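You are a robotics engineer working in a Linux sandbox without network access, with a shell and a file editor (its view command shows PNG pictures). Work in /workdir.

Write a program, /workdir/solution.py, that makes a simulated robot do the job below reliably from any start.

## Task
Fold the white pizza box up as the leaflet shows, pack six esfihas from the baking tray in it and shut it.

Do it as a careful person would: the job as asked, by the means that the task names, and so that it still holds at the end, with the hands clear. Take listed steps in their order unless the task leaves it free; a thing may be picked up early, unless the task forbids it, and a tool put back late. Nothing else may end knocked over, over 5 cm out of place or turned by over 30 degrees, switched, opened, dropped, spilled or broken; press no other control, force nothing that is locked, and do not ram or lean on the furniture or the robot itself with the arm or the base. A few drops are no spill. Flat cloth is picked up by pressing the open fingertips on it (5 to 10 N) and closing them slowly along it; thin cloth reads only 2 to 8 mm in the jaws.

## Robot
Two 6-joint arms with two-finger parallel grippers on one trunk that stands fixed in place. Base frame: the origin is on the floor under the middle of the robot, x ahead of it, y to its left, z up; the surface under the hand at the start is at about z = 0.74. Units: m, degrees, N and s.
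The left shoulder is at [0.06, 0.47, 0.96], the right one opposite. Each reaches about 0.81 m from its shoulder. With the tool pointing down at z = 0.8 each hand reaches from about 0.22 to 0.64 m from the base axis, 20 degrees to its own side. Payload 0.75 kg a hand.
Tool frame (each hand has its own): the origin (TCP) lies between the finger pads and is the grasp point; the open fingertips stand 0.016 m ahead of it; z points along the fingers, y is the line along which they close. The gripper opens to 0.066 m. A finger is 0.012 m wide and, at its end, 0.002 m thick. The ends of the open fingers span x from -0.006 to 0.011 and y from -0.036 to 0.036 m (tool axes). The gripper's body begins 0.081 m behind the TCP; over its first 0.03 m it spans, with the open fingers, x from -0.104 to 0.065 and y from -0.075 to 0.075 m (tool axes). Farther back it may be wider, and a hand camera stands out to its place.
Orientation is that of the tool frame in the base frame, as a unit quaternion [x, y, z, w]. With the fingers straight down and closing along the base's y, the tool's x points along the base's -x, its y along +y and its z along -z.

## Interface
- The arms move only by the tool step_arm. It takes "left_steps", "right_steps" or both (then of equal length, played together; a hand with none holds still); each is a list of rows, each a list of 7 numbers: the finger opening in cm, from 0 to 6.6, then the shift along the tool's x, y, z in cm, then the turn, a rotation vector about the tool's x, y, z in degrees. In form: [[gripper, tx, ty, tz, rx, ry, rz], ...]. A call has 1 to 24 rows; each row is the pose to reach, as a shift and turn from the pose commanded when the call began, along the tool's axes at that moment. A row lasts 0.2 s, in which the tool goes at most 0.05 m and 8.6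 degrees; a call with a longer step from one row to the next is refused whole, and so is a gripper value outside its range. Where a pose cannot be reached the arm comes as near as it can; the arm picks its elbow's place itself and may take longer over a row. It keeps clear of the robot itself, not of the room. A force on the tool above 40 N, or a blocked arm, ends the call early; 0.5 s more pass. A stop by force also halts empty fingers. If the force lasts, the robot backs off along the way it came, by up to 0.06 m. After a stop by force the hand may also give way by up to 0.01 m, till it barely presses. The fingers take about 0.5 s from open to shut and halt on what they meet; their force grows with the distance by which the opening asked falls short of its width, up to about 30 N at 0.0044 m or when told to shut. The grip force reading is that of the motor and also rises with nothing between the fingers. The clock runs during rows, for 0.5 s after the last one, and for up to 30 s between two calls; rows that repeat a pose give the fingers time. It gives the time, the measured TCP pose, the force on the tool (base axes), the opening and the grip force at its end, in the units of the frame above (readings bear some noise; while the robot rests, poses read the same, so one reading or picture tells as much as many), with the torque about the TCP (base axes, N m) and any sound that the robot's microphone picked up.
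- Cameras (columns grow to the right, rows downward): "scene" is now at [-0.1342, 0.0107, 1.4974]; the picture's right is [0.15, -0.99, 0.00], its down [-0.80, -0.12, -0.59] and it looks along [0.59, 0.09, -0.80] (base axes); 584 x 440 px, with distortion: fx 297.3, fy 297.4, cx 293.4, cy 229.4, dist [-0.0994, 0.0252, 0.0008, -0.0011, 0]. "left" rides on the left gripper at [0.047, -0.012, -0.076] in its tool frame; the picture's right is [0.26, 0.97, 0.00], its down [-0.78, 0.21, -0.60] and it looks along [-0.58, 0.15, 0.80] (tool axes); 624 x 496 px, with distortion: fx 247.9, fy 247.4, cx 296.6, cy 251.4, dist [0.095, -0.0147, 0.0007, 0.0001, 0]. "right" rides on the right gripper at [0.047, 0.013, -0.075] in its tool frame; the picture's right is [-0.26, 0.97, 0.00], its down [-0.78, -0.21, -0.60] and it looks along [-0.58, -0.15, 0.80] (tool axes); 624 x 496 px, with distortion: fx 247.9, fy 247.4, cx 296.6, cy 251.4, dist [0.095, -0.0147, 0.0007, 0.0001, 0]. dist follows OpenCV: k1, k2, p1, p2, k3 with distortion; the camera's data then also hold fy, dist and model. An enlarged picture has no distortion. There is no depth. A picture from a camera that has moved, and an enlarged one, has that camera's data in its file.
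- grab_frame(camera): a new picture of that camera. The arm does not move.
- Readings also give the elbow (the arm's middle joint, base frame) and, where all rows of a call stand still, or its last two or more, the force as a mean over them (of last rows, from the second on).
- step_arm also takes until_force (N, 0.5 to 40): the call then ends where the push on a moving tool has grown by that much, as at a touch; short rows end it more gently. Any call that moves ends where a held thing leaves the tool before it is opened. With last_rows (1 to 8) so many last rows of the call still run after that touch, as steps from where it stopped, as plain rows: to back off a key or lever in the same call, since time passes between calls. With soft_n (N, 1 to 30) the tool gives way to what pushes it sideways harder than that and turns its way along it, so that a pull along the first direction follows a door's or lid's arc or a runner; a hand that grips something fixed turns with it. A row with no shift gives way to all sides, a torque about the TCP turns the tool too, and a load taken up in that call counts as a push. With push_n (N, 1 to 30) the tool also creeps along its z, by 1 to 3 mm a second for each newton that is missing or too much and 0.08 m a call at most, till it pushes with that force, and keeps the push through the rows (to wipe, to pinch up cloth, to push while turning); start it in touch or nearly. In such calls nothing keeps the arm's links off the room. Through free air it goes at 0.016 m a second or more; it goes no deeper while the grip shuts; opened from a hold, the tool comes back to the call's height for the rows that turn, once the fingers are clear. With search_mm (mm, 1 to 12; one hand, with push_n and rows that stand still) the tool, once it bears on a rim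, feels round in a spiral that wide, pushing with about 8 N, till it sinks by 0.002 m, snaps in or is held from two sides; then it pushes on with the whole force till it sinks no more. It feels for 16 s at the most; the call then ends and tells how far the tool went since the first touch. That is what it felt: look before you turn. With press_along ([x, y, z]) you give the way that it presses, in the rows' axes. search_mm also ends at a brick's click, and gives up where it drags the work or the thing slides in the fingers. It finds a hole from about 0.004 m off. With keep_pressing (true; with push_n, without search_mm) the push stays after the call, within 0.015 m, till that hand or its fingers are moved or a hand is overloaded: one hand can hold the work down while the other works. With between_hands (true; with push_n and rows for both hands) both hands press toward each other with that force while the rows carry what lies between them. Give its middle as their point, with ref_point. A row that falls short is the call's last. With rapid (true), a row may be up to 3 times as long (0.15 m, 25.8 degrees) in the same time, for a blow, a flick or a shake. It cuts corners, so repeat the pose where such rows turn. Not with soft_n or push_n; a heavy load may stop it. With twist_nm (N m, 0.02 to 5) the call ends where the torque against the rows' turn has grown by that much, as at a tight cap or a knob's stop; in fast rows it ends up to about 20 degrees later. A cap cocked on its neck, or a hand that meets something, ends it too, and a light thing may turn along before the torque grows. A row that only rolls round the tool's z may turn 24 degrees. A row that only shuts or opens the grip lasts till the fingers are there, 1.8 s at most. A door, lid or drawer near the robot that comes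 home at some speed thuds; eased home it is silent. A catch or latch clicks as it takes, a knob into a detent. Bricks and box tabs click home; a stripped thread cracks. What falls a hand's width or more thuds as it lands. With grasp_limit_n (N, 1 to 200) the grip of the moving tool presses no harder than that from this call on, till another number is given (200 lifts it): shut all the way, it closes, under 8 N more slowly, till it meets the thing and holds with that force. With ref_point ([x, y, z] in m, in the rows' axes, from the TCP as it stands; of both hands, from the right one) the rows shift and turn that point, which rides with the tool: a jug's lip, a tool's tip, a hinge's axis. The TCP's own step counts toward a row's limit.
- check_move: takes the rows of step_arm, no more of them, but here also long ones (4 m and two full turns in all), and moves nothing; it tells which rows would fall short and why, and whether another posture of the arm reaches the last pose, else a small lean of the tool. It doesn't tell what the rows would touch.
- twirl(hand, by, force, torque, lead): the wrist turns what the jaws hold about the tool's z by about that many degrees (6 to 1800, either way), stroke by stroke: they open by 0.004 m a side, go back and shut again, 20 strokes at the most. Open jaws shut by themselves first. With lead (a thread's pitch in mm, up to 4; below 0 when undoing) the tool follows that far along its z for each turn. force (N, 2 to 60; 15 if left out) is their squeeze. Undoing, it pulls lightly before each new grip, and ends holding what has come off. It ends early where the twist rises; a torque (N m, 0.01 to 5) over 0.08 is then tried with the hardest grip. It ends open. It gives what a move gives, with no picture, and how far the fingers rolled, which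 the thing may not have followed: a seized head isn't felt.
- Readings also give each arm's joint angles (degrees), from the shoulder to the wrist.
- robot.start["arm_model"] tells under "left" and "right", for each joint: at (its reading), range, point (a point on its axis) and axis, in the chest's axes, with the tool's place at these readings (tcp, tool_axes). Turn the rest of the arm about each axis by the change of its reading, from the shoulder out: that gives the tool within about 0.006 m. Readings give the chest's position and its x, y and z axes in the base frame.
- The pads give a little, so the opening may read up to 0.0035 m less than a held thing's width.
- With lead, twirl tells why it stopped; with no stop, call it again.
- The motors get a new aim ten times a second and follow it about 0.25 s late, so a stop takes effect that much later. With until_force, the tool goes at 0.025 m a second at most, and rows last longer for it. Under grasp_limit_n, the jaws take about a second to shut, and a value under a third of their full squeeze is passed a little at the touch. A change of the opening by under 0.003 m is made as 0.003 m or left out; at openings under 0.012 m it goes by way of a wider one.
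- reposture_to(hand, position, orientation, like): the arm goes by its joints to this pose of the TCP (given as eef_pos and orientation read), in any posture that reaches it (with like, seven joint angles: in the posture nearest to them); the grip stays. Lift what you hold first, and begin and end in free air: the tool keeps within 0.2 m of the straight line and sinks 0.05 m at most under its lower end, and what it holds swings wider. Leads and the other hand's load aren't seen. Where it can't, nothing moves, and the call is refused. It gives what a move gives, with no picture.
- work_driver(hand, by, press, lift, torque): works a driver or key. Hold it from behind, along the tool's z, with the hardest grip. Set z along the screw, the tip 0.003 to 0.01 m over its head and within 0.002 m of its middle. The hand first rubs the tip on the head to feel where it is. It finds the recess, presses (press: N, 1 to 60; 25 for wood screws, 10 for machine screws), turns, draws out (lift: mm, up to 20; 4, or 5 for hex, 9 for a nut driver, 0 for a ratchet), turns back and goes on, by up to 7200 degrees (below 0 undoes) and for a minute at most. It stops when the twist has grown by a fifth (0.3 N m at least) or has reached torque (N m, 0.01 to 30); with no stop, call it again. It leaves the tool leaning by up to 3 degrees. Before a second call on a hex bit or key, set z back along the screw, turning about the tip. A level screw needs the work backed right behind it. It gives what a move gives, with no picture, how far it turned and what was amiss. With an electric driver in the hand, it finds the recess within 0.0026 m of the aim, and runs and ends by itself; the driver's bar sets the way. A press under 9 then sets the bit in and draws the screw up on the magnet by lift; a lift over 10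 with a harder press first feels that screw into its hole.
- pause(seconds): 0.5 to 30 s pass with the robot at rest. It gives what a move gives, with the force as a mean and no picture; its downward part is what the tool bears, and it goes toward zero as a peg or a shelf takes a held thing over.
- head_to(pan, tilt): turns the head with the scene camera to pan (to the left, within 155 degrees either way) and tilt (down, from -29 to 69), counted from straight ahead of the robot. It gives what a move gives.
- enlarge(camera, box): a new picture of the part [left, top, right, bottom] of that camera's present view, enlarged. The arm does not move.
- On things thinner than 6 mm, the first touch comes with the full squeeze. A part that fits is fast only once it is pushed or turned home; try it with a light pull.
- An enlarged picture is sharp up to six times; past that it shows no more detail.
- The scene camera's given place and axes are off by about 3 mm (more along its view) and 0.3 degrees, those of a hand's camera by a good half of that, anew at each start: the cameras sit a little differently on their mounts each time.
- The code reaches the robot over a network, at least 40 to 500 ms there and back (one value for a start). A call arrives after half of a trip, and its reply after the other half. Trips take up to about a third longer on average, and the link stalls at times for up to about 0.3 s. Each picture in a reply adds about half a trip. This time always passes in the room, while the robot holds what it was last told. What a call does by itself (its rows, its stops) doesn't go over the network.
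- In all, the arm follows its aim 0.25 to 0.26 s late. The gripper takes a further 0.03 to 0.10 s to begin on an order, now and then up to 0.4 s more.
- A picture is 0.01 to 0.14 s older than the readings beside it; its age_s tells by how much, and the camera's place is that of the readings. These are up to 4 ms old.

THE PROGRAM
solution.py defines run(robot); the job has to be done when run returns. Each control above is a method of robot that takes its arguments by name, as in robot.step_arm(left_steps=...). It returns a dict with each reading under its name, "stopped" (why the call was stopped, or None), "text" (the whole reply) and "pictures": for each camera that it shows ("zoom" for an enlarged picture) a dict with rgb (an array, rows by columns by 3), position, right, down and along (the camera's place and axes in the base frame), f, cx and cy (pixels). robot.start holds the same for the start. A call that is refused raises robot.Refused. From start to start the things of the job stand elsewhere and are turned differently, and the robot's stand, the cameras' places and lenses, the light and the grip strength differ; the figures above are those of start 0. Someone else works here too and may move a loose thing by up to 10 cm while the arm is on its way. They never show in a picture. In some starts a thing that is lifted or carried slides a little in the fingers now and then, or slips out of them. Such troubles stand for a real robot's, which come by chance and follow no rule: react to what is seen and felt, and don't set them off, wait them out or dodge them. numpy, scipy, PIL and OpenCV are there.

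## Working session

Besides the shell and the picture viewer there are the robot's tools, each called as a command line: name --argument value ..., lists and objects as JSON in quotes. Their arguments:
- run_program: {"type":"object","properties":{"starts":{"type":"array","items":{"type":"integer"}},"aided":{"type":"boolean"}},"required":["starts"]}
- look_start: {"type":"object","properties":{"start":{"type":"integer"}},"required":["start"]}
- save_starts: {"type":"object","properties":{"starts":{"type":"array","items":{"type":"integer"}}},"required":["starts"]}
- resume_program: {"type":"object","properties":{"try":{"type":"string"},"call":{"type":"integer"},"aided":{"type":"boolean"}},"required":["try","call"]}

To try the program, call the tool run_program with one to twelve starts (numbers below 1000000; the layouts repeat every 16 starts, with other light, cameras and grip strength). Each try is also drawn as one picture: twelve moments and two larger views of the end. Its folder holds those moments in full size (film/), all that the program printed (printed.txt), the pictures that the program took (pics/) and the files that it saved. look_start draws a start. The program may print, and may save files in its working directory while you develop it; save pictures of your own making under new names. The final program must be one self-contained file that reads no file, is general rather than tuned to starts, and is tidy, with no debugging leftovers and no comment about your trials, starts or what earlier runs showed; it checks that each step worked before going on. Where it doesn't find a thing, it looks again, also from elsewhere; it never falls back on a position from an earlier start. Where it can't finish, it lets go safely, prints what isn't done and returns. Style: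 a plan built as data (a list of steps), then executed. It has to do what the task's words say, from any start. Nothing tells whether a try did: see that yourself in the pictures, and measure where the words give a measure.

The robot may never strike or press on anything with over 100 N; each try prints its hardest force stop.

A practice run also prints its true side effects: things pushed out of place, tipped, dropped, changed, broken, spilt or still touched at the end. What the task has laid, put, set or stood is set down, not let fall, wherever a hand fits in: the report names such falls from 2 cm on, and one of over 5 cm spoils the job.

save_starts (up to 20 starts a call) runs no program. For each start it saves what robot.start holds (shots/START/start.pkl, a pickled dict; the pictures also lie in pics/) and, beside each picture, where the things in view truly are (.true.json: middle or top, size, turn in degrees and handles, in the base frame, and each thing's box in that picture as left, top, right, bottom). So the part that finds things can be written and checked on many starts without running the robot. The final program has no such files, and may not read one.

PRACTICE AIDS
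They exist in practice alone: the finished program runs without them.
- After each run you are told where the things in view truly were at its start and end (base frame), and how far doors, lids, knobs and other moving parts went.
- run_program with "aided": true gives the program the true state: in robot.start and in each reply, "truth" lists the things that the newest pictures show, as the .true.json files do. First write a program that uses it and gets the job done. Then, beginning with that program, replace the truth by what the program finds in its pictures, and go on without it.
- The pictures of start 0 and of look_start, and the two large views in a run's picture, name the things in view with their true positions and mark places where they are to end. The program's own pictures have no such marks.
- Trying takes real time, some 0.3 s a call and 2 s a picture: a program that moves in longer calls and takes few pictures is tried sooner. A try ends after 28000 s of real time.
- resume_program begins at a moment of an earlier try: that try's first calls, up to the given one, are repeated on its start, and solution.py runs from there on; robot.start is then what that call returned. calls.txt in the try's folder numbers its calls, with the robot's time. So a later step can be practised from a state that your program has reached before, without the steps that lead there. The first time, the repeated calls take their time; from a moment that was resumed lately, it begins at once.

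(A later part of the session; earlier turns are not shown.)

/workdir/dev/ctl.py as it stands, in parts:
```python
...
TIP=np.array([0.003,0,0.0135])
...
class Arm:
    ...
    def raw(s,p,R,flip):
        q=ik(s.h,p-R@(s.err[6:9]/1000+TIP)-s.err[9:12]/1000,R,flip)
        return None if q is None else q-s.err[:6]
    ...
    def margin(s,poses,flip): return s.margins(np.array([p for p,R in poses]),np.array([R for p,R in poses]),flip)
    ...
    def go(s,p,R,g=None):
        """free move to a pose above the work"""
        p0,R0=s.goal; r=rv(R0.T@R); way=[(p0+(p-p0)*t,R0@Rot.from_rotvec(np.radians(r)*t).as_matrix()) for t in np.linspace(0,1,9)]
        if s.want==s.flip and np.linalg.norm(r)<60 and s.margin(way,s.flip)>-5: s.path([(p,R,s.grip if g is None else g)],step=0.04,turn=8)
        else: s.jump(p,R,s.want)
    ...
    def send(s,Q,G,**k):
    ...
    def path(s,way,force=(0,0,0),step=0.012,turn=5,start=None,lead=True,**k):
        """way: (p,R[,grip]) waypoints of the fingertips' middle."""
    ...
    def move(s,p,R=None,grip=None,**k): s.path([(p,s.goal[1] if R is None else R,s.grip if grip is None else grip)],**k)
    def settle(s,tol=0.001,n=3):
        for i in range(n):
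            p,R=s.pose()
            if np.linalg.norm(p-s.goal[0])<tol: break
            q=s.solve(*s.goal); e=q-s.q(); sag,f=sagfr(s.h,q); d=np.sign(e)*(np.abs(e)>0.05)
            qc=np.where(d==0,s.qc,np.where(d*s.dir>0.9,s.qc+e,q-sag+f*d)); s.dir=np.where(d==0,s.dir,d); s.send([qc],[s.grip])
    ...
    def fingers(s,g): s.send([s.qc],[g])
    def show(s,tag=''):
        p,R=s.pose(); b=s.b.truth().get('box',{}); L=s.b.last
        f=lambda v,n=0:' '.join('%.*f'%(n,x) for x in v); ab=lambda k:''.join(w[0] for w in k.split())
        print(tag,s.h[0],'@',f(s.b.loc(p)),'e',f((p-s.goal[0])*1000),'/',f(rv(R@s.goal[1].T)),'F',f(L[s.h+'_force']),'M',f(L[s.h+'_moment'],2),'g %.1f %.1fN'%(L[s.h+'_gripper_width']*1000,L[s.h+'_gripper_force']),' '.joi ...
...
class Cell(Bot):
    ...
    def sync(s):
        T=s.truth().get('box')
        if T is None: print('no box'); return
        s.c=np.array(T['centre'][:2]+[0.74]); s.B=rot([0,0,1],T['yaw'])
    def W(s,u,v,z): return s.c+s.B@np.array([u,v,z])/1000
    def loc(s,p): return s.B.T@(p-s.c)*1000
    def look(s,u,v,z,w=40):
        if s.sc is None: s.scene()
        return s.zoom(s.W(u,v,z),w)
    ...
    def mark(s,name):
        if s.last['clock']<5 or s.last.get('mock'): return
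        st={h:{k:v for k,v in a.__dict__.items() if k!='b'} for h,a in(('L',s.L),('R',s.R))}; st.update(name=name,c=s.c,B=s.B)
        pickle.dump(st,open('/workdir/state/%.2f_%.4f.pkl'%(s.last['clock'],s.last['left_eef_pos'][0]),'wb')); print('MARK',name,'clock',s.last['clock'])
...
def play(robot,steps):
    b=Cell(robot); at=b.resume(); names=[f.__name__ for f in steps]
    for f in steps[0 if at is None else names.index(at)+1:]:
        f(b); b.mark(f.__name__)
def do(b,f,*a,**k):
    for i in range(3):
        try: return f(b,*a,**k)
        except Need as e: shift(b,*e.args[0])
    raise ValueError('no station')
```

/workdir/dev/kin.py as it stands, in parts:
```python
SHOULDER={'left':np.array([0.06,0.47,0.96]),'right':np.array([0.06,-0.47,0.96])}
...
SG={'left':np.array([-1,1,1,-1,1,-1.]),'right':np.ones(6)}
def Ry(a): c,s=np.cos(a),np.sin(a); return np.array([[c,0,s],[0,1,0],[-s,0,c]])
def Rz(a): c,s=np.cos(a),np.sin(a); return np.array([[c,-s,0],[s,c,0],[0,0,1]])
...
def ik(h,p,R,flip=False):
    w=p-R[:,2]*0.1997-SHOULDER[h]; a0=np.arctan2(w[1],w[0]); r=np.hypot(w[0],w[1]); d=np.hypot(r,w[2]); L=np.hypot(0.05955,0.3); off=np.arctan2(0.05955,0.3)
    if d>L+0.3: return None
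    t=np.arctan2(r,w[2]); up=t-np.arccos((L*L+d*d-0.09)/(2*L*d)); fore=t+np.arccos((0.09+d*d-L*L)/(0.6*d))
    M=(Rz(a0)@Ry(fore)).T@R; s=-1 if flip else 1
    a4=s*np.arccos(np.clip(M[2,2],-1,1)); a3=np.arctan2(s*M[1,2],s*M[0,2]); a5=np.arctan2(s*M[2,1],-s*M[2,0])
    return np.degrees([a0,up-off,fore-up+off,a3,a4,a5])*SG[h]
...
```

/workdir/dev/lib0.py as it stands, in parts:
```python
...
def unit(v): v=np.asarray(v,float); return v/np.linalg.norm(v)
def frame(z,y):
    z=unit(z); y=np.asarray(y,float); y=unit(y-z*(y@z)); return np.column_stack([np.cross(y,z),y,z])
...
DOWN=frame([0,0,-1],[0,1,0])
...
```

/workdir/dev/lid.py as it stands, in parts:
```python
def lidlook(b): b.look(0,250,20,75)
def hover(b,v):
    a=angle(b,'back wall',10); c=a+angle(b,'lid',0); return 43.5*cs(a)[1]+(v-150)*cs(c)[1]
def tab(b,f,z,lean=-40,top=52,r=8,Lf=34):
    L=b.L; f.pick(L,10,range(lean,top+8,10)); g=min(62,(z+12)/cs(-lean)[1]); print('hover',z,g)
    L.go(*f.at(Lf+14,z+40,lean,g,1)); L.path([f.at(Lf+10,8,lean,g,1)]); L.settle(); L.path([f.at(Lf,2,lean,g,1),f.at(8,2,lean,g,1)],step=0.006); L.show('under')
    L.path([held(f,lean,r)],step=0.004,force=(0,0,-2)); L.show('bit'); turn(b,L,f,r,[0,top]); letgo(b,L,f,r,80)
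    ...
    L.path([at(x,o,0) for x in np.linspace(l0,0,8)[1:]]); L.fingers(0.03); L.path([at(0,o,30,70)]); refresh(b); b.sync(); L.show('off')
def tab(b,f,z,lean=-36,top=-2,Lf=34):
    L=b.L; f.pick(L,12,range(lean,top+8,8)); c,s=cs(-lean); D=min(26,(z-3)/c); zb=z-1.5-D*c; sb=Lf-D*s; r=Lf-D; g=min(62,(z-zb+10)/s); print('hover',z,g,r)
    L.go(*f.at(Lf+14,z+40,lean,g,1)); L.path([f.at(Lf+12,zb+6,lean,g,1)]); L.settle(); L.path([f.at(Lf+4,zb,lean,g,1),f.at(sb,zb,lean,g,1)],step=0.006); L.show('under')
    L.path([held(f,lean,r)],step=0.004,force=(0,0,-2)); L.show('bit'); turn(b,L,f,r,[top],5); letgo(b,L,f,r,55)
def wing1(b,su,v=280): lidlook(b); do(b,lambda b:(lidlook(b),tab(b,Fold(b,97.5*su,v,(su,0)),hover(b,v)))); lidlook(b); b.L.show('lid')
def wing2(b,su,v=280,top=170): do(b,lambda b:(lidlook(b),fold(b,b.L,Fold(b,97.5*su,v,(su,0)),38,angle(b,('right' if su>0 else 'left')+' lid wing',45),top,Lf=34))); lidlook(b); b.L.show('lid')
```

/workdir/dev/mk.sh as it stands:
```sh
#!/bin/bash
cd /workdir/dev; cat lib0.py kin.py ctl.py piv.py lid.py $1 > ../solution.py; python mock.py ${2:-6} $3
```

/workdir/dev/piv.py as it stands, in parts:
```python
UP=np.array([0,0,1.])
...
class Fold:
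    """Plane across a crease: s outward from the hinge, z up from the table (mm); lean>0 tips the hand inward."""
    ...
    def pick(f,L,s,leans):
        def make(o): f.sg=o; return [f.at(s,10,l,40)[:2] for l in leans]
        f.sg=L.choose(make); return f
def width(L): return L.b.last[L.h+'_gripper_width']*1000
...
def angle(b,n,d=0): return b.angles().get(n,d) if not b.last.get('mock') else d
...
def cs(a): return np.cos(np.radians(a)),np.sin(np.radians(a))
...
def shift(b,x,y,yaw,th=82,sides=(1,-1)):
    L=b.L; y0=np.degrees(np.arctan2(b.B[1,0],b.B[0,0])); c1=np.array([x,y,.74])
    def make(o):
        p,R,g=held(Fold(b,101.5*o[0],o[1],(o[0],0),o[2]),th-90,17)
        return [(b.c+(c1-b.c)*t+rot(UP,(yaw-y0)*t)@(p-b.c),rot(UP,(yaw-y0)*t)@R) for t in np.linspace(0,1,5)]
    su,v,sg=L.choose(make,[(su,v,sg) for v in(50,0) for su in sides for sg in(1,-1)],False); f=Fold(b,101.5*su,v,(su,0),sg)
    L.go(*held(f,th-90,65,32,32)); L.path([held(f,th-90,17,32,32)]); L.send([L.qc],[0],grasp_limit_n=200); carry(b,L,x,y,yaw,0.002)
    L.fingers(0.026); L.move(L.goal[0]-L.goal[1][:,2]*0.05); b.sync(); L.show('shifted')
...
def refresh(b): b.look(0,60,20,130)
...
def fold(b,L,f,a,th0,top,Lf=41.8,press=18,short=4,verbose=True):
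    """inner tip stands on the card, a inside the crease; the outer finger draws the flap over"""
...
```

resume_program --try "062_start6" --call 367 --aided true

```text
start 6: the program ran to its end; ended at 756 s after 64 calls; force stops 0; side effects: none; picture: runs/063_start6/film.png
truly, at the start (base frame, m): white pizza box middle [0.413, 0.142, 0.741], turned 1.0 degrees; esfiha middle [0.474, -0.345, 0.753], turned 1.0 degrees; white pizza box inside top [0.412, 0.144, 0.743], turned 1.0 degrees; esfiha middle [0.397, -0.318, 0.753], turned 51.0 degrees; esfiha middle [0.502, -0.268, 0.753], turned -99.0 degrees; esfiha middle [0.452, -0.163, 0.753], turned -149.0 degrees; esfiha middle [0.424, -0.24, 0.753], turned -49.0 degrees; esfiha middle [0.529, -0.19, 0.753], turned 161.0 degrees; white pizza box front wall middle [0.415, 0.014, 0.741], turned to -0.0 degrees (shut 90.0, open 0.0); white pizza box left front ear middle [0.292, 0.01, 0.741], turned to 0.0 degrees (shut 90.0, open 0.0); white pizza box wall top middle [0.416, -0.011, 0.741], turned to 0.0 degrees (shut 90.0, open 0.0); white pizza box inner wall middle [0.416, -0.035, 0.741], turned to 0.0 degrees (shut 90.0, open 0.0); white pizza box left side middle [0.289, 0.14, 0.741], turned to 0.0 degrees (shut 90.0, open 0.0); white pizza box right front ear middle [0.538, 0.014, 0.741], turned to 0.0 degrees (shut 90.0, open 0.0); white pizza box right side middle [0.536, 0.145, 0.741], turned to 0.0 degrees (shut 90.0, open 0.0); baking tray middle [0.463, -0.254, 0.744], turned 161.0 degrees
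truly, at the end (base frame, m): white pizza box middle [0.345, 0.368, 0.741], turned -21.0 degrees; esfiha middle [0.474, -0.345, 0.753], turned 1.0 degrees; white pizza box inside top [0.346, 0.37, 0.743], turned -21.0 degrees; esfiha middle [0.397, -0.318, 0.753], turned 51.0 degrees; esfiha middle [0.502, -0.268, 0.753], turned -99.0 degrees; esfiha middle [0.452, -0.163, 0.753], turned -149.0 degrees; esfiha middle [0.424, -0.24, 0.753], turned -49.0 degrees; esfiha middle [0.529, -0.19, 0.753], turned 161.0 degrees; white pizza box left lid wing middle [0.33, 0.644, 0.764], turned to 13.1 degrees (shut 90.0, open 0.0); white pizza box lid middle [0.435, 0.602, 0.76], turned to -1.9 degrees (shut 90.0, open 0.0); white pizza box lid flap middle [0.477, 0.712, 0.774], turned to 0.6 degrees (shut 90.0, open 0.0); white pizza box left back ear middle [0.311, 0.494, 0.763], turned to 85.4 degrees (shut 90.0, open 0.0); white pizza box back wall middle [0.391, 0.488, 0.745], turned to 8.7 degrees (shut 90.0, open 0.0); white pizza box right lid wing middle [0.541, 0.563, 0.764], turned to 13.8 degrees (shut 90.0, open 0.0); white pizza box right back ear middle [0.455, 0.438, 0.763], turned to 85.6 degrees (shut 90.0, open 0.0); white pizza box left side middle [0.251, 0.404, 0.763], turned to 90.2 degrees (shut 90.0, open 0.0)
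truly, parts that move: white pizza box front wall turns from 90 (shut) to 0 (open) degrees: -0 at the start, -0 to 89.3 on the way, 89.3 at the end; white pizza box left front ear turns from 90 (shut) to 0 (open) degrees: 0 at the start, 0 to 0 on the way, 0 at the end; white pizza box wall top turns from 90 (shut) to 0 (open) degrees: 0 at the start, 0 to 87.4 on the way, 87.4 at the end; white pizza box inner wall turns from 90 (shut) to 0 (open) degrees: 0 at the start, 0 to 91.6 on the way, 91.6 at the end; white pizza box left side turns from 90 (shut) to 0 (open) degrees: 0 at the start, 0 to 90.9 on the way, 90.2 at the end; white pizza box right front ear turns from 90 (shut) to 0 (open) degrees: 0 at the start, 0 to 0 on the way, 0 at the end; white pizza box right side turns from 90 (shut) to 0 (open) degrees: 0 at the start, 0 to 91.9 on the way, 88.9 at the end; white pizza box left back ear turns from 90 (shut) to 0 (open) degrees: 74.9 at the start, 74.1 to 155.7 on the way, 85.4 at the end
1 -0 -4 M -0.01 -0.06 0.02 g 26.1 0.0N rbe=86 rlw=32 bw=8 l=-3 rs=92 lbe=85 box 354 243 741 -9.0  
choose -4 -1 0
choose station [  0.35   0.37 -20.  ] 13.0
choose 15 0 0
shifted l @ 111 50 68 e 0 -0 -0 / 0 0 -0 F 0 -0 -4 M -0.01 -0.09 -0.09 g 26.1 0.1N rs=89 rbe=86 bw=10 wt=87 iw=92 fw=89 lbe=85 rlw=32 box 350 370 741 -20.0  
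choose 13 -1 0
fold l=45 g=35 l @ 68 280 9 e -4 1 -4 / 1 1 0 F -3 -3 27 M -0.19 0.32 0.08 g 30.4 0.0N rlw=14 bw=9 rbe=86 lbe=85 rs=89 box 352 372 758 -21.0 9 
[-19.  22.] [-41.   1.]
fold l=11 g=19 l @ 67 282 2 e -1 2 -1 / -0 0 1 F -2 2 20 M 0.05 0.01 0.06 g 13.5 0.0N rlw=14 bw=9 rbe=86 lbe=85 rs=89 box 352 372 758 -21.0 9 
[-23.   5.] [-37.   2.]
off l @ 90 280 58 e -0 -1 0 / 0 -0 0 F 0 -0 -4 M 0.07 -0.01 0.05 g 66.0 0.1N rlw=14 l=-2 rbe=86 bw=9 lbe=85 rs=89 box 349 373 741 -22.0  
lid l @ 90 280 58 e -0 -1 0 / 0 -0 0 F 0 -0 -4 M 0.07 -0.01 0.05 g 66.0 0.1N rlw=14 l=-2 rbe=86 bw=9 lbe=85 rs=89 box 349 373 741 -22.0  
MARK wingB clock 716.7
choose 15 0 0
hover 22.347690852530985 52.481226318998615 10.084938898620845
under l @ -97 280 17 e -1 0 -0 / 0 0 -0 F -4 -3 2 M 0.00 -0.03 -0.18 g 52.1 0.4N l=-2 lbe=85 bw=9 rlw=14 rbe=86 ls=90 box 349 373 741 -22.0  
bit l @ -104 278 9 e -1 -1 -0 / -0 0 0 F 3 1 2 M -0.14 -0.27 0.13 g 7.9 12.6N llw=33 l=-2 lbe=85 bw=9 rlw=14 rbe=86 ls=90 box 351 369 758 -23.0 7 
turn -2 l @ -97 277 9 e -0 -3 -3 / -1 -0 0 F -4 -4 4 M -0.01 -0.27 0.06 g 6.3 9.7N llw=73 l=-3 lbe=85 bw=9 rlw=14 rbe=86 ls=90 box 353 367 753 -22.0 6 
off l @ -137 282 54 e -0 -2 -1 / -0 0 -0 F 2 3 -4 M 0.07 0.01 -0.01 g 16.2 0.0N llw=36 l=-3 lbe=85 bw=8 rlw=14 rbe=86 ls=90 box 344 368 741 -23.0  
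lid l @ -137 282 54 e -0 -2 -1 / -0 0 -0 F 2 3 -4 M 0.07 0.01 -0.01 g 16.2 0.0N llw=36 l=-3 lbe=85 bw=8 rlw=14 rbe=86 ls=90 box 344 368 741 -23.0  
MARK wingC clock 733.4
choose 12 -1 0
fold l=45 g=33 l @ -67 282 9 e 4 0 -3 / -0 -1 -0 F -8 -3 27 M 0.11 0.32 -0.02 g 24.4 0.1N llw=14 bw=9 rlw=14 lbe=85 rbe=86 ls=90 box 345 370 758 -21.0 9 
[-22.  20.] [-39.   3.]
fold l=10 g=20 l @ -68 281 2 e 1 1 0 / 0 -0 -0 F 5 2 11 M 0.02 -0.02 -0.01 g 14.2 0.1N llw=14 bw=9 lbe=85 rlw=14 rbe=86 ls=90 box 345 370 757 -21.0 9 
[-22.   6.] [-36.   4.]
off l @ -88 283 57 e 1 -0 -0 / 0 -0 -0 F 0 -1 -5 M 0.00 -0.08 0.03 g 66.0 0.1N llw=13 l=-2 lbe=85 bw=9 rlw=14 rbe=86 ls=90 box 345 368 741 -21.0  
lid l @ -88 283 57 e 1 -0 -0 / 0 -0 -0 F 0 -1 -5 M 0.00 -0.08 0.03 g 66.0 0.1N llw=13 l=-2 lbe=85 bw=9 rlw=14 rbe=86 ls=90 box 345 368 741 -21.0  
MARK wingD clock 755.7
```

```bash
cd /workdir/dev; sed -i 's/def tab(b,f,z,lean=-36,top=-2,Lf=34)/def tab(b,f,z,lean=-36,top=36,Lf=34)/; s/turn(b,L,f,r,\[top\],5); letgo(b,L,f,r,55)/turn(b,L,f,r,[top],5); letgo(b,L,f,r,75)/' lid.py
cat >> lid.py <<'E'
def flap1(b): do(b,lambda b:(lidlook(b),tab(b,Fold(b,0,350.5,(0,1)),hover(b,385)))); lidlook(b); b.L.show('lid')
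def flap2(b): do(b,lambda b:(lidlook(b),fold(b,b.L,Fold(b,0,350.5,(0,1)),40,angle(b,'lid flap',60),170,Lf=34.5))); lidlook(b); b.L.show('lid')
E
cat > e22.py <<'E'
def pitchB(b): pass
def wingA(b): wing1(b,1)
def wingB(b): wing2(b,1)
def wingC(b): wing1(b,-1)
def wingD(b): wing2(b,-1)
def flapA(b): flap1(b)
def flapB(b): flap2(b)
def run(robot): play(robot,[pitchB,wingA,wingB,wingC,wingD,flapA,flapB])
E
./mk.sh e22.py 6 0.395,0.249,2
```

```text
mock ok, calls 93 ['-9 -1 0', 'station [0.28 0.45 0.  ] 11.0', '15 0 0', '11 -1 0', '-2 -1 0', 'station [  0.28   0.45 -10.  ] 15.0', '15 0 0', '15 -1 0', '-73 0 0', 'station [  0.28   0.45 -30.  ] 21.0', '15 0 0', '15 0 0', '14 0 0', '-19 0 0', 'station [0.34 0.41 0.  ] 12.0', '15 0 0', '12 0 0', '13 0 0']
```

resume_program --try "062_start6" --call 367 --aided true

```text
start 6: the program ran to its end; ended at 838 s after 111 calls; force stops 0; side effects: none; picture: runs/064_start6/film.png
truly, at the start (base frame, m): white pizza box middle [0.413, 0.142, 0.741], turned 1.0 degrees; esfiha middle [0.474, -0.345, 0.753], turned 1.0 degrees; white pizza box inside top [0.412, 0.144, 0.743], turned 1.0 degrees; esfiha middle [0.397, -0.318, 0.753], turned 51.0 degrees; esfiha middle [0.502, -0.268, 0.753], turned -99.0 degrees; esfiha middle [0.452, -0.163, 0.753], turned -149.0 degrees; esfiha middle [0.424, -0.24, 0.753], turned -49.0 degrees; esfiha middle [0.529, -0.19, 0.753], turned 161.0 degrees; white pizza box front wall middle [0.415, 0.014, 0.741], turned to -0.0 degrees (shut 90.0, open 0.0); white pizza box left front ear middle [0.292, 0.01, 0.741], turned to 0.0 degrees (shut 90.0, open 0.0); white pizza box wall top middle [0.416, -0.011, 0.741], turned to 0.0 degrees (shut 90.0, open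 0.0); white pizza box inner wall middle [0.416, -0.035, 0.741], turned to 0.0 degrees (shut 90.0, open 0.0); white pizza box left side middle [0.289, 0.14, 0.741], turned to 0.0 degrees (shut 90.0, open 0.0); white pizza box right front ear middle [0.538, 0.014, 0.741], turned to 0.0 degrees (shut 90.0, open 0.0); white pizza box right side middle [0.536, 0.145, 0.741], turned to 0.0 degrees (shut 90.0, open 0.0); baking tray middle [0.463, -0.254, 0.744], turned 161.0 degrees
truly, at the end (base frame, m): white pizza box middle [0.34, 0.412, 0.741], turned 0.0 degrees; esfiha middle [0.474, -0.345, 0.753], turned 1.0 degrees; white pizza box inside top [0.34, 0.413, 0.743], turned 0.0 degrees; esfiha middle [0.397, -0.318, 0.753], turned 51.0 degrees; esfiha middle [0.502, -0.268, 0.753], turned -99.0 degrees; esfiha middle [0.452, -0.163, 0.753], turned -149.0 degrees; esfiha middle [0.424, -0.24, 0.753], turned -49.0 degrees; esfiha middle [0.529, -0.19, 0.753], turned 161.0 degrees; white pizza box lid flap middle [0.343, 0.76, 0.787], turned to 91.1 degrees (shut 90.0, open 0.0); white pizza box lid middle [0.342, 0.662, 0.759], turned to -2.2 degrees (shut 90.0, open 0.0); white pizza box right lid wing middle [0.439, 0.662, 0.776], turned to 88.8 degrees (shut 90.0, open 0.0); white pizza box left lid wing middle [0.245, 0.664, 0.776], turned to 91.5 degrees (shut 90.0, open 0.0); white pizza box back wall middle [0.341, 0.54, 0.745], turned to 8.5 degrees (shut 90.0, open 0.0); white pizza box right back ear middle [0.419, 0.516, 0.763], turned to 85.5 degrees (shut 90.0, open 0.0); white pizza box left back ear middle [0.264, 0.517, 0.763], turned to 85.3 degrees (shut 90.0, open 0.0); baking tray middle [0.463, -0.254, 0.744], turned 161.0 degrees
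truly, parts that move: white pizza box front wall turns from 90 (shut) to 0 (open) degrees: -0 at the start, -0 to 89.4 on the way, 89.3 at the end; white pizza box left front ear turns from 90 (shut) to 0 (open) degrees: 0 at the start, 0 to 0 on the way, 0 at the end; white pizza box wall top turns from 90 (shut) to 0 (open) degrees: 0 at the start, 0 to 87.4 on the way, 87.4 at the end; white pizza box inner wall turns from 90 (shut) to 0 (open) degrees: 0 at the start, 0 to 91.6 on the way, 91.6 at the end; white pizza box left side turns from 90 (shut) to 0 (open) degrees: 0 at the start, 0 to 90.5 on the way, 90.5 at the end; white pizza box right front ear turns from 90 (shut) to 0 (open) degrees: 0 at the start, 0 to 0 on the way, 0 at the end; white pizza box right side turns from 90 (shut) to 0 (open) degrees: 0 at the start, 0 to 91.8 on the way, 88.9 at the end; white pizza box right back ear turns from 90 (shut) to 0 (open) degrees: 86 at the start, 85.5 to 86 on the way, 85.5 at the end
 -0 -4 M 0.05 -0.06 -0.02 g 16.2 0.1N llw=44 l=-3 lbe=85 bw=8 rlw=89 rbe=86 ls=90 box 327 415 741 -25.0  
MARK wingC clock 759.5
choose 11 0 0
fold l=45 g=32 l @ -68 280 8 e 3 -1 -2 / -0 -1 -0 F -13 -6 29 M -0.21 -0.04 -0.23 g 24.1 0.1N llw=138 rlw=89 bw=8 lbe=85 rbe=86 ls=90 box 328 416 756 -25.0 8 
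[-21.  20.] [-39.   3.]
fold l=10 g=20 l @ -69 280 2 e -0 -0 1 / 0 -0 -0 F 3 1 17 M -0.03 0.37 0.01 g 14.9 0.8N llw=172 rlw=89 bw=8 lbe=85 rbe=86 ls=90 box 328 416 756 -25.0 8 
[-21.   7.] [-35.   4.]
off l @ -99 279 57 e -1 -1 0 / 0 -0 -0 F 2 -2 -3 M 0.10 -0.01 0.04 g 65.7 0.0N llw=92 l=-2 lbe=85 bw=8 rlw=89 rbe=86 ls=90 box 327 415 741 -25.0  
lid l @ -99 279 57 e -1 -1 0 / 0 -0 -0 F 2 -2 -3 M 0.10 -0.01 0.04 g 65.7 0.0N llw=92 l=-2 lbe=85 bw=8 rlw=89 rbe=86 ls=90 box 327 415 741 -25.0  
MARK wingD clock 781.6
choose -19 0 0
choose station [0.34 0.41 0.  ] 12.0
choose 15 0 0
shifted l @ 110 51 67 e 0 1 -0 / 0 -0 0 F 1 -0 -4 M 0.00 -0.06 0.01 g 26.1 0.0N rs=89 rbe=86 bw=9 wt=87 fw=89 lbe=85 rlw=89 ls=90 box 341 410 741 0.0  
choose 12 0 0
hover 45.486280484291804 55.35089852434743 8
under l @ -1 348 40 e -1 1 0 / -0 0 0 F 5 8 -3 M -0.04 0.09 -0.04 g 55.4 0.4N l=-3 rlw=89 llw=92 bw=10 rbe=86 lbe=85 box 341 402 741 0.0  
bit l @ 0 354 7 e 0 -2 -1 / -0 0 -0 F -4 -8 7 M -0.21 0.16 0.03 g 3.6 20.8N lf=46 rlw=89 llw=92 bw=9 rbe=86 lbe=85 box 339 401 756 -1.0 8 
turn 36 l @ 2 342 9 e 2 -4 1 / -0 -0 -0 F -1 -2 13 M -0.03 -0.13 -0.04 g 2.0 21.0N lf=126 rlw=89 llw=92 bw=9 rbe=86 lbe=85 box 352 413 756 1.0 8 
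off l @ 1 365 65 e 0 -0 0 / -0 0 0 F -0 -0 -4 M -0.01 -0.10 0.06 g 15.8 0.2N lf=64 l=-3 rlw=89 llw=92 bw=9 rbe=86 lbe=85 box 340 412 741 0.0  
lid l @ 1 365 65 e 0 -0 0 / -0 0 0 F -0 -0 -4 M -0.01 -0.10 0.06 g 15.8 0.2N lf=64 l=-3 rlw=89 llw=92 bw=9 rbe=86 lbe=85 box 340 412 741 0.0  
MARK flapA clock 815.1
choose 13 0 0
fold l=45 g=32 l @ 1 316 8 e 1 -5 -2 / -1 -1 -0 F -5 -4 32 M -0.25 0.35 -0.09 g 25.4 0.0N lf=140 rlw=89 llw=92 bw=8 rbe=86 lbe=85 box 340 413 757 0.0 8 
[-25.  21.] [-43.   3.]
fold l=9 g=21 l @ 1 320 2 e 1 -1 1 / 0 0 -1 F -2 -4 23 M 0.14 0.11 -0.12 g 15.8 0.1N lf=172 rlw=89 llw=92 bw=8 rbe=86 lbe=85 box 340 413 757 0.0 8 
[-23.   7.] [-38.   5.]
off l @ -0 349 57 e -0 -0 1 / 0 0 -0 F 0 0 -3 M 0.02 -0.07 0.00 g 65.7 0.0N lf=91 l=-2 rlw=89 llw=92 bw=8 rbe=86 lbe=85 box 340 412 741 0.0  
lid l @ -0 349 57 e -0 -0 1 / 0 0 -0 F 0 0 -3 M 0.02 -0.07 0.00 g 65.7 0.0N lf=91 l=-2 rlw=89 llw=92 bw=8 rbe=86 lbe=85 box 340 412 741 0.0  
MARK flapB clock 837.8
```

```bash
cd /workdir; cut -c1-190 runs/064_start6/printed.txt | grep -v "^lid\|^\[" | head -24; tail -2 runs/064_start6/calls.txt
```

```text
choose -9 -1 0
choose station [0.28 0.45 0.  ] 11.0
choose 15 0 0
shifted l @ 109 51 67 e -0 -0 -1 / -0 0 0 F 0 0 -4 M 0.08 -0.07 0.02 g 26.1 0.0N rs=89 rbe=86 bw=10 wt=87 fw=89 lbe=85 ls=90 box 282 449 741 0.0  
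choose 11 -1 0
hover 31.320071700972157 55.35089852434743 8
under l @ 94 280 26 e 0 -0 1 / -0 -0 -0 F 9 5 -4 M -0.12 0.06 0.03 g 55.1 0.1N l=-2 rbe=86 bw=11 lbe=85 rs=89 box 281 448 741 1.0  
bit l @ 102 279 7 e 0 -1 -1 / 0 -0 0 F -7 -4 2 M 0.16 0.31 -0.03 g 6.3 17.0N rlw=37 l=-3 rbe=86 bw=10 lbe=85 rs=89 box 289 444 756 3.0 8 
turn 36 l @ 91 282 10 e -2 2 2 / 0 0 0 F -5 -1 15 M -0.08 0.06 -0.08 g 2.0 21.1N rlw=125 rbe=86 bw=9 lbe=85 rs=89 box 283 456 759 -1.0 9 
off l @ 108 279 64 e -0 -0 -0 / 0 0 -0 F -0 0 -5 M 0.04 -0.03 0.02 g 15.8 0.0N rlw=65 l=-3 rbe=86 bw=8 lbe=85 rs=89 box 288 450 741 0.0  
MARK wingA clock 683.4
choose -2 -1 0
choose station [  0.29   0.45 -10.  ] 15.0
choose 15 0 0
shifted l @ 108 49 69 e -1 0 1 / 0 0 -0 F -1 1 -4 M 0.07 -0.08 -0.03 g 26.1 0.1N rs=89 rbe=86 bw=9 wt=87 iw=92 fw=89 lbe=85 rlw=65 box 293 449 741 -9.0  
choose 14 -1 0
fold l=45 g=30 l @ 65 279 7 e -6 -1 -3 / 1 2 0 F -7 -6 35 M -0.20 0.26 -0.16 g 23.8 0.1N rlw=140 bw=9 rbe=86 lbe=85 rs=89 box 294 450 758 -9.0 9 
fold l=10 g=20 l @ 70 281 2 e 0 1 1 / -0 -0 1 F -2 -2 21 M -0.03 -0.13 0.13 g 14.9 0.1N rlw=170 bw=9 rbe=86 lbe=85 rs=89 box 294 450 758 -9.0 9 
off l @ 99 280 56 e -0 -0 -0 / -0 0 0 F -1 1 -4 M 0.05 0.00 0.04 g 66.0 0.0N rlw=89 l=-2 rbe=86 bw=9 lbe=85 rs=89 box 293 449 741 -9.0  
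MARK wingB clock 716.0
choose -73 0 0
choose station [  0.29   0.45 -30.  ] 23.0
choose 15 0 0
shifted l @ 97 41 67 e 0 -0 -1 / 0 -0 0 F 0 1 -4 M 0.04 -0.08 0.01 g 25.7 0.1N rs=91 rbe=86 bw=7 wt=87 iw=92 fw=89 lbe=85 ls=90 box 306 431 741 -19.0  
477 837.8 s step_arm
478 838.0 s enlarge
```

```bash
cd /workdir/dev
cat >> lid.py <<'E'
def tilted(P,close,t,h='right'):
    d=P-SHOULDER[h]; d[2]=0; n=np.cross(UP,close); n*=np.sign(n@d); c,s=cs(t); z=-UP*c+n*s; return frame(z,np.cross(UP,n))
def least(A,P,close):
    for t in range(0,50,5):
        R=tilted(P,close,t,A.h)
        if A.margin([(P,R),(P+UP*0.06,R)],False)>4: return t
    raise ValueError('far')
def pack(b):
    A=b.R; b.L.want=False; b.L.go(np.array([0.3,0.45,0.95]),DOWN); b.look(0,-200,0,130); b.sync()
    E=sorted([np.array(t['centre']) for t in b.last['truth'] if t['name']=='esfiha'],key=lambda p:-p[1]) if not b.last.get('mock') else [np.array([.46,-.2,.753])]*6; print(len(E))
    for e,(u,v) in zip(E,[(u,v) for v in(62,4,-54) for u in(45,-45)]):
        Q=b.W(u,v,6); P=np.array([e[0],e[1],0.747]); t=least(A,Q,b.B[:,0]); cl=np.cross(UP,unit((P-SHOULDER['right'])*[1,1,0])); t=max(t,least(A,P,cl)); R=tilted(P,cl,t); R2=tilted(Q,b.B[:,0],t); o=lambda R:R[:,2]*[1,1,0]*0.008
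        A.want=False; A.go(P+o(R)+UP*0.07,R,0.066); A.move(P+o(R)+UP*0.025,grip=0.066,grasp_limit_n=3.5); A.settle(); A.move(P+o(R)); A.send([A.qc],[0],grasp_limit_n=3.5); A.show('grip t=%d'%t)
        A.path([(P+o(R)+UP*0.075,R),(Q+o(R2)+UP*0.075,R2),(Q+o(R2)+UP*0.02,R2)],step=0.03); A.settle(); A.move(Q+o(R2)); A.show('down'); A.fingers(0.064); A.move(Q+o(R2)+UP*0.08)
    A.go(np.array([0.33,-0.3,0.92]),DOWN); refresh(b); print([np.round(b.loc(np.array(t['centre']))) for t in b.last['truth'] if t['name']=='esfiha'])
E
cat > e22.py <<'E'
def flapB(b): pass
def moveP(b): refresh(b); shift(b,0.34,0.04,0)
def packA(b): pack(b)
def run(robot): play(robot,[flapB,moveP,packA])
E
./mk.sh e22.py 6 0.34,0.412,0
```

```text
choose 9 -1 0
shifted l @ 116 50 78 e 5 0 10 / -1 -1 1 F 1 -1 0 M 0.01 -0.03 -0.06 g 26.0 5.0N  box 340 412 741 0.0  
6

,R=None,grip=None,**k): s.path([(p,s.goal[1] if R is None else R,s.grip if grip is None else grip)],**k)
                                        ~~~~~~^^^^^^^^^^^^^^^^^^^^^^^^^^^^^^^^^^^^^^^^^^^^^^^^^^^^^^^^^^^^^^^^^^^^^^^^^^ "/workdir/solution.py", line 141, in path
    for i in range(1,n+1): D.append(s.solve(p0+(p-p0)*i/n,R0@Rot.from_rotvec(np.radians(r)*i/n).as_matrix())); G.append(g0+(g-g0)*i/n)
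                                    ~~~~~~~^^^^^^^^^^^^^^^^^^^^^^^^^^^^^^^^^^^^^^^^^^^^^^^^^^^^^^^^^^^^^^^^^ "/workdir/solution.py", line 90, in solve
    if (q<LIM[:,0]+1).any() or (q>LIM[:,1]-1).any() or q[2]<18: raise ValueError('limit %s %s'%(p,q))
                                                                ^^^^^^^^^^^^^^^^^^^^^^^^^^^^^^^^^^^^^
ValueError: limit [ 0.46380326 -0.1974328   0.772     ] [  33.51906656   27.18601379  118.54801096  181.49002695   -0.56597523 -177.89026045]
```

```bash
cd /workdir/dev; cat >> lid.py <<'E'
def planar(s,p,R,flip):
    t=np.arccos(np.clip(-R[2,2],-1,1)); p=p-s.err[9:12]/1000; S=SHOULDER[s.h]; off=s.err[6:9]/1000+TIP; d=p-S; a0=np.arctan2(d[1],d[0])-np.arcsin(off[1]/np.hypot(d[0],d[1])); R=Rz(a0)@Ry(np.pi-t)
    q=ik(s.h,p-R@off,R)
    if q is None: return None
    a=q*SG[s.h]; a[3:]=0,180-np.degrees(t)-a[1]-a[2],0; return a*SG[s.h]-s.err[:6]
def tilted(P,close,t,h='right'): d=P-SHOULDER[h]; return Rz(np.arctan2(d[1],d[0]))@Ry(np.pi-np.radians(t))
def least(A,P,close):
    for t in range(0,50,5):
        q=[A.raw(p,tilted(P,0,t),0) for p in(P,P+UP*0.075)]
        if all(x is not None and x[2]>30 and x[1]<62 for x in q): return t
    raise ValueError('far')
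E
sed -i 's/    A=b.R; b.L.want=False;/    A=b.R; A.raw=lambda *a:planar(A,*a); A.margin=lambda *a:9; b.L.want=False;/' lid.py
sed -i "s/if k!='b'} for h,a/if k not in('b','raw','margin')} for h,a/" ctl.py
./mk.sh e22.py 6 0.34,0.412,0
```

```text
mock ok, calls 92 ['9 -1 0']
```

resume_program --try "064_start6" --call 478 --aided true

```text
start 6: the program ran to its end; ended at 997 s after 92 calls; force stops 0; side effects: none; picture: runs/065_start6/film.png
truly, at the start (base frame, m): white pizza box middle [0.413, 0.142, 0.741], turned 1.0 degrees; esfiha middle [0.474, -0.345, 0.753], turned 1.0 degrees; white pizza box inside top [0.412, 0.144, 0.743], turned 1.0 degrees; esfiha middle [0.397, -0.318, 0.753], turned 51.0 degrees; esfiha middle [0.502, -0.268, 0.753], turned -99.0 degrees; esfiha middle [0.452, -0.163, 0.753], turned -149.0 degrees; esfiha middle [0.424, -0.24, 0.753], turned -49.0 degrees; esfiha middle [0.529, -0.19, 0.753], turned 161.0 degrees; white pizza box front wall middle [0.415, 0.014, 0.741], turned to -0.0 degrees (shut 90.0, open 0.0); white pizza box left front ear middle [0.292, 0.01, 0.741], turned to 0.0 degrees (shut 90.0, open 0.0); white pizza box wall top middle [0.416, -0.011, 0.741], turned to 0.0 degrees (shut 90.0, open 0.0); white pizza box inner wall middle [0.416, -0.035, 0.741], turned to 0.0 degrees (shut 90.0, open 0.0); white pizza box left side middle [0.289, 0.14, 0.741], turned to 0.0 degrees (shut 90.0, open 0.0); white pizza box right front ear middle [0.538, 0.014, 0.741], turned to 0.0 degrees (shut 90.0, open 0.0); white pizza box right side middle [0.536, 0.145, 0.741], turned to 0.0 degrees (shut 90.0, open 0.0); baking tray middle [0.463, -0.254, 0.744], turned 161.0 degrees
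truly, at the end (base frame, m): white pizza box middle [0.331, 0.056, 0.741], turned -41.0 degrees; esfiha middle [0.405, 0.072, 0.752], turned -129.0 degrees; white pizza box inside top [0.332, 0.057, 0.743], turned -41.0 degrees; esfiha middle [0.337, 0.132, 0.752], turned -166.0 degrees; esfiha middle [0.37, 0.029, 0.752], turned -22.0 degrees; esfiha middle [0.302, 0.088, 0.752], turned -58.0 degrees; esfiha middle [0.261, 0.046, 0.752], turned 53.0 degrees; esfiha middle [0.459, -0.271, 0.753], turned 50.0 degrees; baking tray middle [0.463, -0.254, 0.744], turned 161.0 degrees; white pizza box left lid wing middle [0.413, 0.319, 0.771], turned to 22.7 degrees (shut 90.0, open 0.0); white pizza box wall top middle [0.263, -0.022, 0.785], turned to 87.4 degrees (shut 90.0, open 0.0); white pizza box front wall middle [0.26, -0.024, 0.763], turned to 89.3 degrees (shut 90.0, open 0.0); white pizza box left back ear middle [0.343, 0.186, 0.763], turned to 85.3 degrees (shut 90.0, open 0.0); white pizza box inner wall middle [0.265, -0.019, 0.764], turned to 91.7 degrees (shut 90.0, open 0.0); white pizza box lid flap middle [0.561, 0.316, 0.796], turned to 91.3 degrees (shut 90.0, open 0.0); white pizza box right side middle [0.408, -0.012, 0.763], turned to 88.9 degrees (shut 90.0, open 0.0)
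truly, parts that move: white pizza box front wall turns from 90 (shut) to 0 (open) degrees: -0 at the start, -0 to 89.4 on the way, 89.3 at the end; white pizza box left front ear turns from 90 (shut) to 0 (open) degrees: 0 at the start, 0 to 0 on the way, 0 at the end; white pizza box wall top turns from 90 (shut) to 0 (open) degrees: 0 at the start, 0 to 87.4 on the way, 87.4 at the end; white pizza box inner wall turns from 90 (shut) to 0 (open) degrees: 0 at the start, 0 to 91.7 on the way, 91.7 at the end; white pizza box left side turns from 90 (shut) to 0 (open) degrees: 0 at the start, 0 to 90.5 on the way, 90.5 at the end; white pizza box right front ear turns from 90 (shut) to 0 (open) degrees: 0 at the start, 0 to 0 on the way, 0 at the end; white pizza box right side turns from 90 (shut) to 0 (open) degrees: 0 at the start, 0 to 91.8 on the way, 88.9 at the end; white pizza box right back ear turns from 90 (shut) to 0 (open) degrees: 86 at the start, 85.4 to 117.8 on the way, 85.8 at the end
choose 9 -1 0
shifted l @ 68 105 69 e 0 1 1 / 0 -0 -0 F 1 -1 -4 M -0.08 -0.01 -0.07 g 26.1 0.1N rbe=86 bw=10 rs=89 rlw=89 lbe=85 l=-2 ls=90 wt=87 box 331 56 741 -41.0  
MARK moveP clock 853.0
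6
grip t=20 r @ 236 -82 6 e 2 0 -1 / 0 0 -0 F -3 -1 2 M -0.01 -0.13 -0.09 g 49.8 3.0N rs=89 iw=92 fw=89 wt=87 rbe=86 llw=23 bw=10 box 331 56 741 -41.0  
down r @ 44 66 7 e 0 2 1 / 0 -0 0 F 1 2 1 M -0.05 0.08 -0.04 g 49.8 3.3N rbe=86 bw=10 rs=89 lbe=85 ls=90 iw=92 wt=87 fw=89 box 331 56 741 -41.0  
grip t=25 r @ 314 -50 8 e 3 1 1 / 0 -1 -0 F -1 -1 2 M 0.03 -0.12 0.05 g 49.2 3.0N rs=89 llw=23 rbe=86 iw=92 fw=89 wt=87 lbe=85 box 331 56 741 -41.0  
down r @ -48 67 9 e -0 2 3 / 0 0 0 F -4 -11 4 M -0.13 0.05 0.10 g 49.2 3.1N lbe=85 ls=90 bw=10 rbe=86 rs=89 iw=92 wt=87 fw=89 box 331 56 741 -41.0  
grip t=5 r @ 265 -163 5 e -1 -1 -2 / -0 0 -0 F -1 -0 4 M -0.09 0.03 0.01 g 49.5 3.1N rs=89 llw=23 fw=89 iw=92 wt=87 rbe=86 lbe=85 box 331 56 741 -41.0  
down r @ 46 4 5 e 0 -1 -1 / -0 0 0 F 2 1 2 M -0.07 0.03 -0.05 g 49.2 2.7N rs=89 rbe=86 iw=92 wt=87 fw=89 bw=10 ls=90 lbe=85 box 331 56 741 -41.0  
grip t=10 r @ 340 -132 6 e -2 0 -1 / 0 0 0 F -2 -0 3 M -0.09 0.01 -0.05 g 50.2 2.7N llw=23 rs=89 lbe=85 lf=91 fw=89 iw=92 wt=87 box 331 56 741 -41.0  
down r @ -43 4 5 e 1 -2 -1 / -1 0 1 F -4 -10 5 M -0.06 0.11 0.04 g 50.2 2.5N ls=90 lbe=85 iw=92 wt=87 fw=89 bw=10 rs=89 rbe=86 box 331 56 741 -41.0  
grip t=0 r @ 294 -242 5 e -3 -2 -2 / 0 1 -0 F -1 0 1 M -0.05 -0.02 -0.07 g 0.0 0.2N llw=23 rs=89 fw=89 wt=87 iw=92 lbe=85 lf=91 box 331 56 741 -41.0  
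down r @ 44 -54 7 e -1 1 1 / -0 0 1 F 1 -1 2 M -0.08 0.11 0.04 g 0.0 0.0N iw=92 fw=89 wt=87 rs=89 ls=90 rbe=86 bw=10 lbe=85 box 331 56 741 -41.0  
grip t=0 r @ 369 -210 5 e -3 0 -2 / -0 0 -0 F 1 -0 3 M -0.07 0.08 0.01 g 50.2 3.3N llw=23 lbe=85 lf=91 rs=89 l=-2 fw=89 ls=90 box 331 56 741 -41.0  
down r @ -45 -56 4 e -2 -1 -2 / -1 0 0 F -2 -7 4 M -0.10 0.02 0.09 g 50.2 3.0N iw=92 fw=89 wt=87 ls=90 rs=89 lbe=85 bw=10 rbe=86 box 331 56 741 -41.0  
[array([45., 61., 12.]), array([-45.,  61.,  12.]), array([47.,  5., 12.]), array([-43.,   5.,  12.]), array([-46., -53.,  12.]), array([ 311., -163.,   13.])]
MARK packA clock 996.8
```

View /workdir/runs/065_start6/film.png

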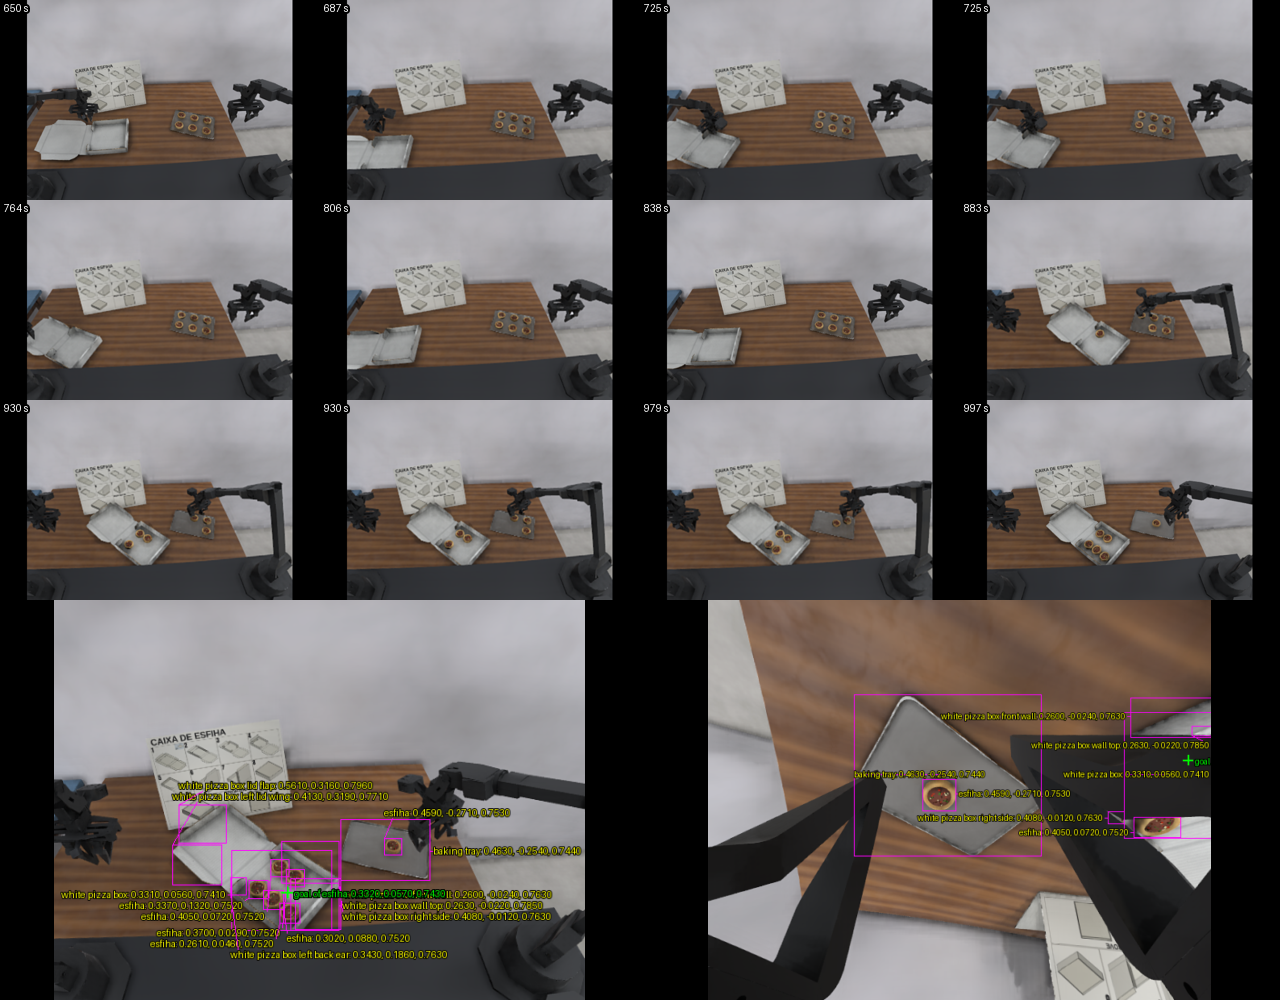

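```bash
cd /workdir; head -12 runs/065_start6/calls.txt >/dev/null; sed -n 479,492p runs/065_start6/calls.txt; ls runs/065_start6/film
```

```text
479 838.4 s grab_frame
480 838.7 s enlarge
481 841.6 s reposture_to
482 843.5 s step_arm
483 844.6 s step_arm
484 850.0 s step_arm
485 851.1 s step_arm
486 853.0 s step_arm
487 855.6 s reposture_to
488 856.0 s enlarge
489 859.0 s step_arm
490 860.8 s step_arm
491 861.7 s step_arm
492 862.6 s step_arm
00_650s.png
01_687s.png
02_725s.png
03_725s.png
04_764s.png
05_806s.png
06_838s.png
07_883s.png
08_930s.png
09_930s.png
10_979s.png
11_997s.png
```

```bash
cd /workdir/dev
python3 - <<'E'
s=open('lid.py').read()
a=s.index('def pack(b):'); e=s.index('def planar')
s=s[:a]+'''def rise(A,z=0.88): p,R=A.goal; A.move(np.array([p[0],p[1],max(p[2],z)]),step=0.04)
def pack(b):
    A=b.R; A.raw=lambda *a:planar(A,*a); A.margin=lambda *a:9; rise(b.L); b.L.want=False; b.L.go(np.array([0.3,0.45,0.95]),DOWN); S=[(u,v) for v in(62,4,-54) for u in(45,-45)]
    for i in range(8):
        if not S: break
        b.look(0,-200,0,130); b.sync()
        E=sorted([np.array(t['centre']) for t in b.last['truth'] if t['name']=='esfiha' and b.loc(np.array(t['centre']))[1]<-110],key=lambda p:-p[1]) if not b.last.get('mock') else [np.array([.46,-.2,.753])]*6; e=E[0]; u,v=S[0]
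        Q=b.W(u,v,6); P=np.array([e[0],e[1],0.747]); t=max(least(A,Q,0),least(A,P,0)); R=tilted(P,0,t); R2=tilted(Q,0,t); o=lambda R:R[:,2]*[1,1,0]*0.008
        A.want=False; A.go(P+o(R)+UP*0.07,R,0.066); A.path([(P+o(R)+UP*0.025,R,0.066),(P+o(R),R)]); A.send([A.qc],[0],grasp_limit_n=3.5)
        if width(A)<40 and not b.last.get('mock'): A.fingers(0.066); rise(A); continue
        A.path([(P+o(R)+UP*0.075,R),(Q+o(R2)+UP*0.075,R2),(Q+o(R2)+UP*0.02,R2),(Q+o(R2),R2)],step=0.03); A.fingers(0.064); A.move(Q+o(R2)+UP*0.08); S.pop(0)
    A.go(np.array([0.33,-0.3,0.92]),DOWN); refresh(b); print([np.round(b.loc(np.array(t['centre']))) for t in b.last['truth'] if t['name']=='esfiha']); lidlook(b); b.L.show('packed')
'''+s[e:]
open('lid.py','w').write(s)
E
cat > e22.py <<'E'
def flapB(b): pass
def moveP(b): rise(b.L); refresh(b); shift(b,0.34,0.06,0)
def packA(b): pack(b)
def run(robot): play(robot,[flapB,moveP,packA])
E
./mk.sh e22.py 6 0.34,0.412,0
```

```text
mock ok, calls 46 ['12 -1 0']
```

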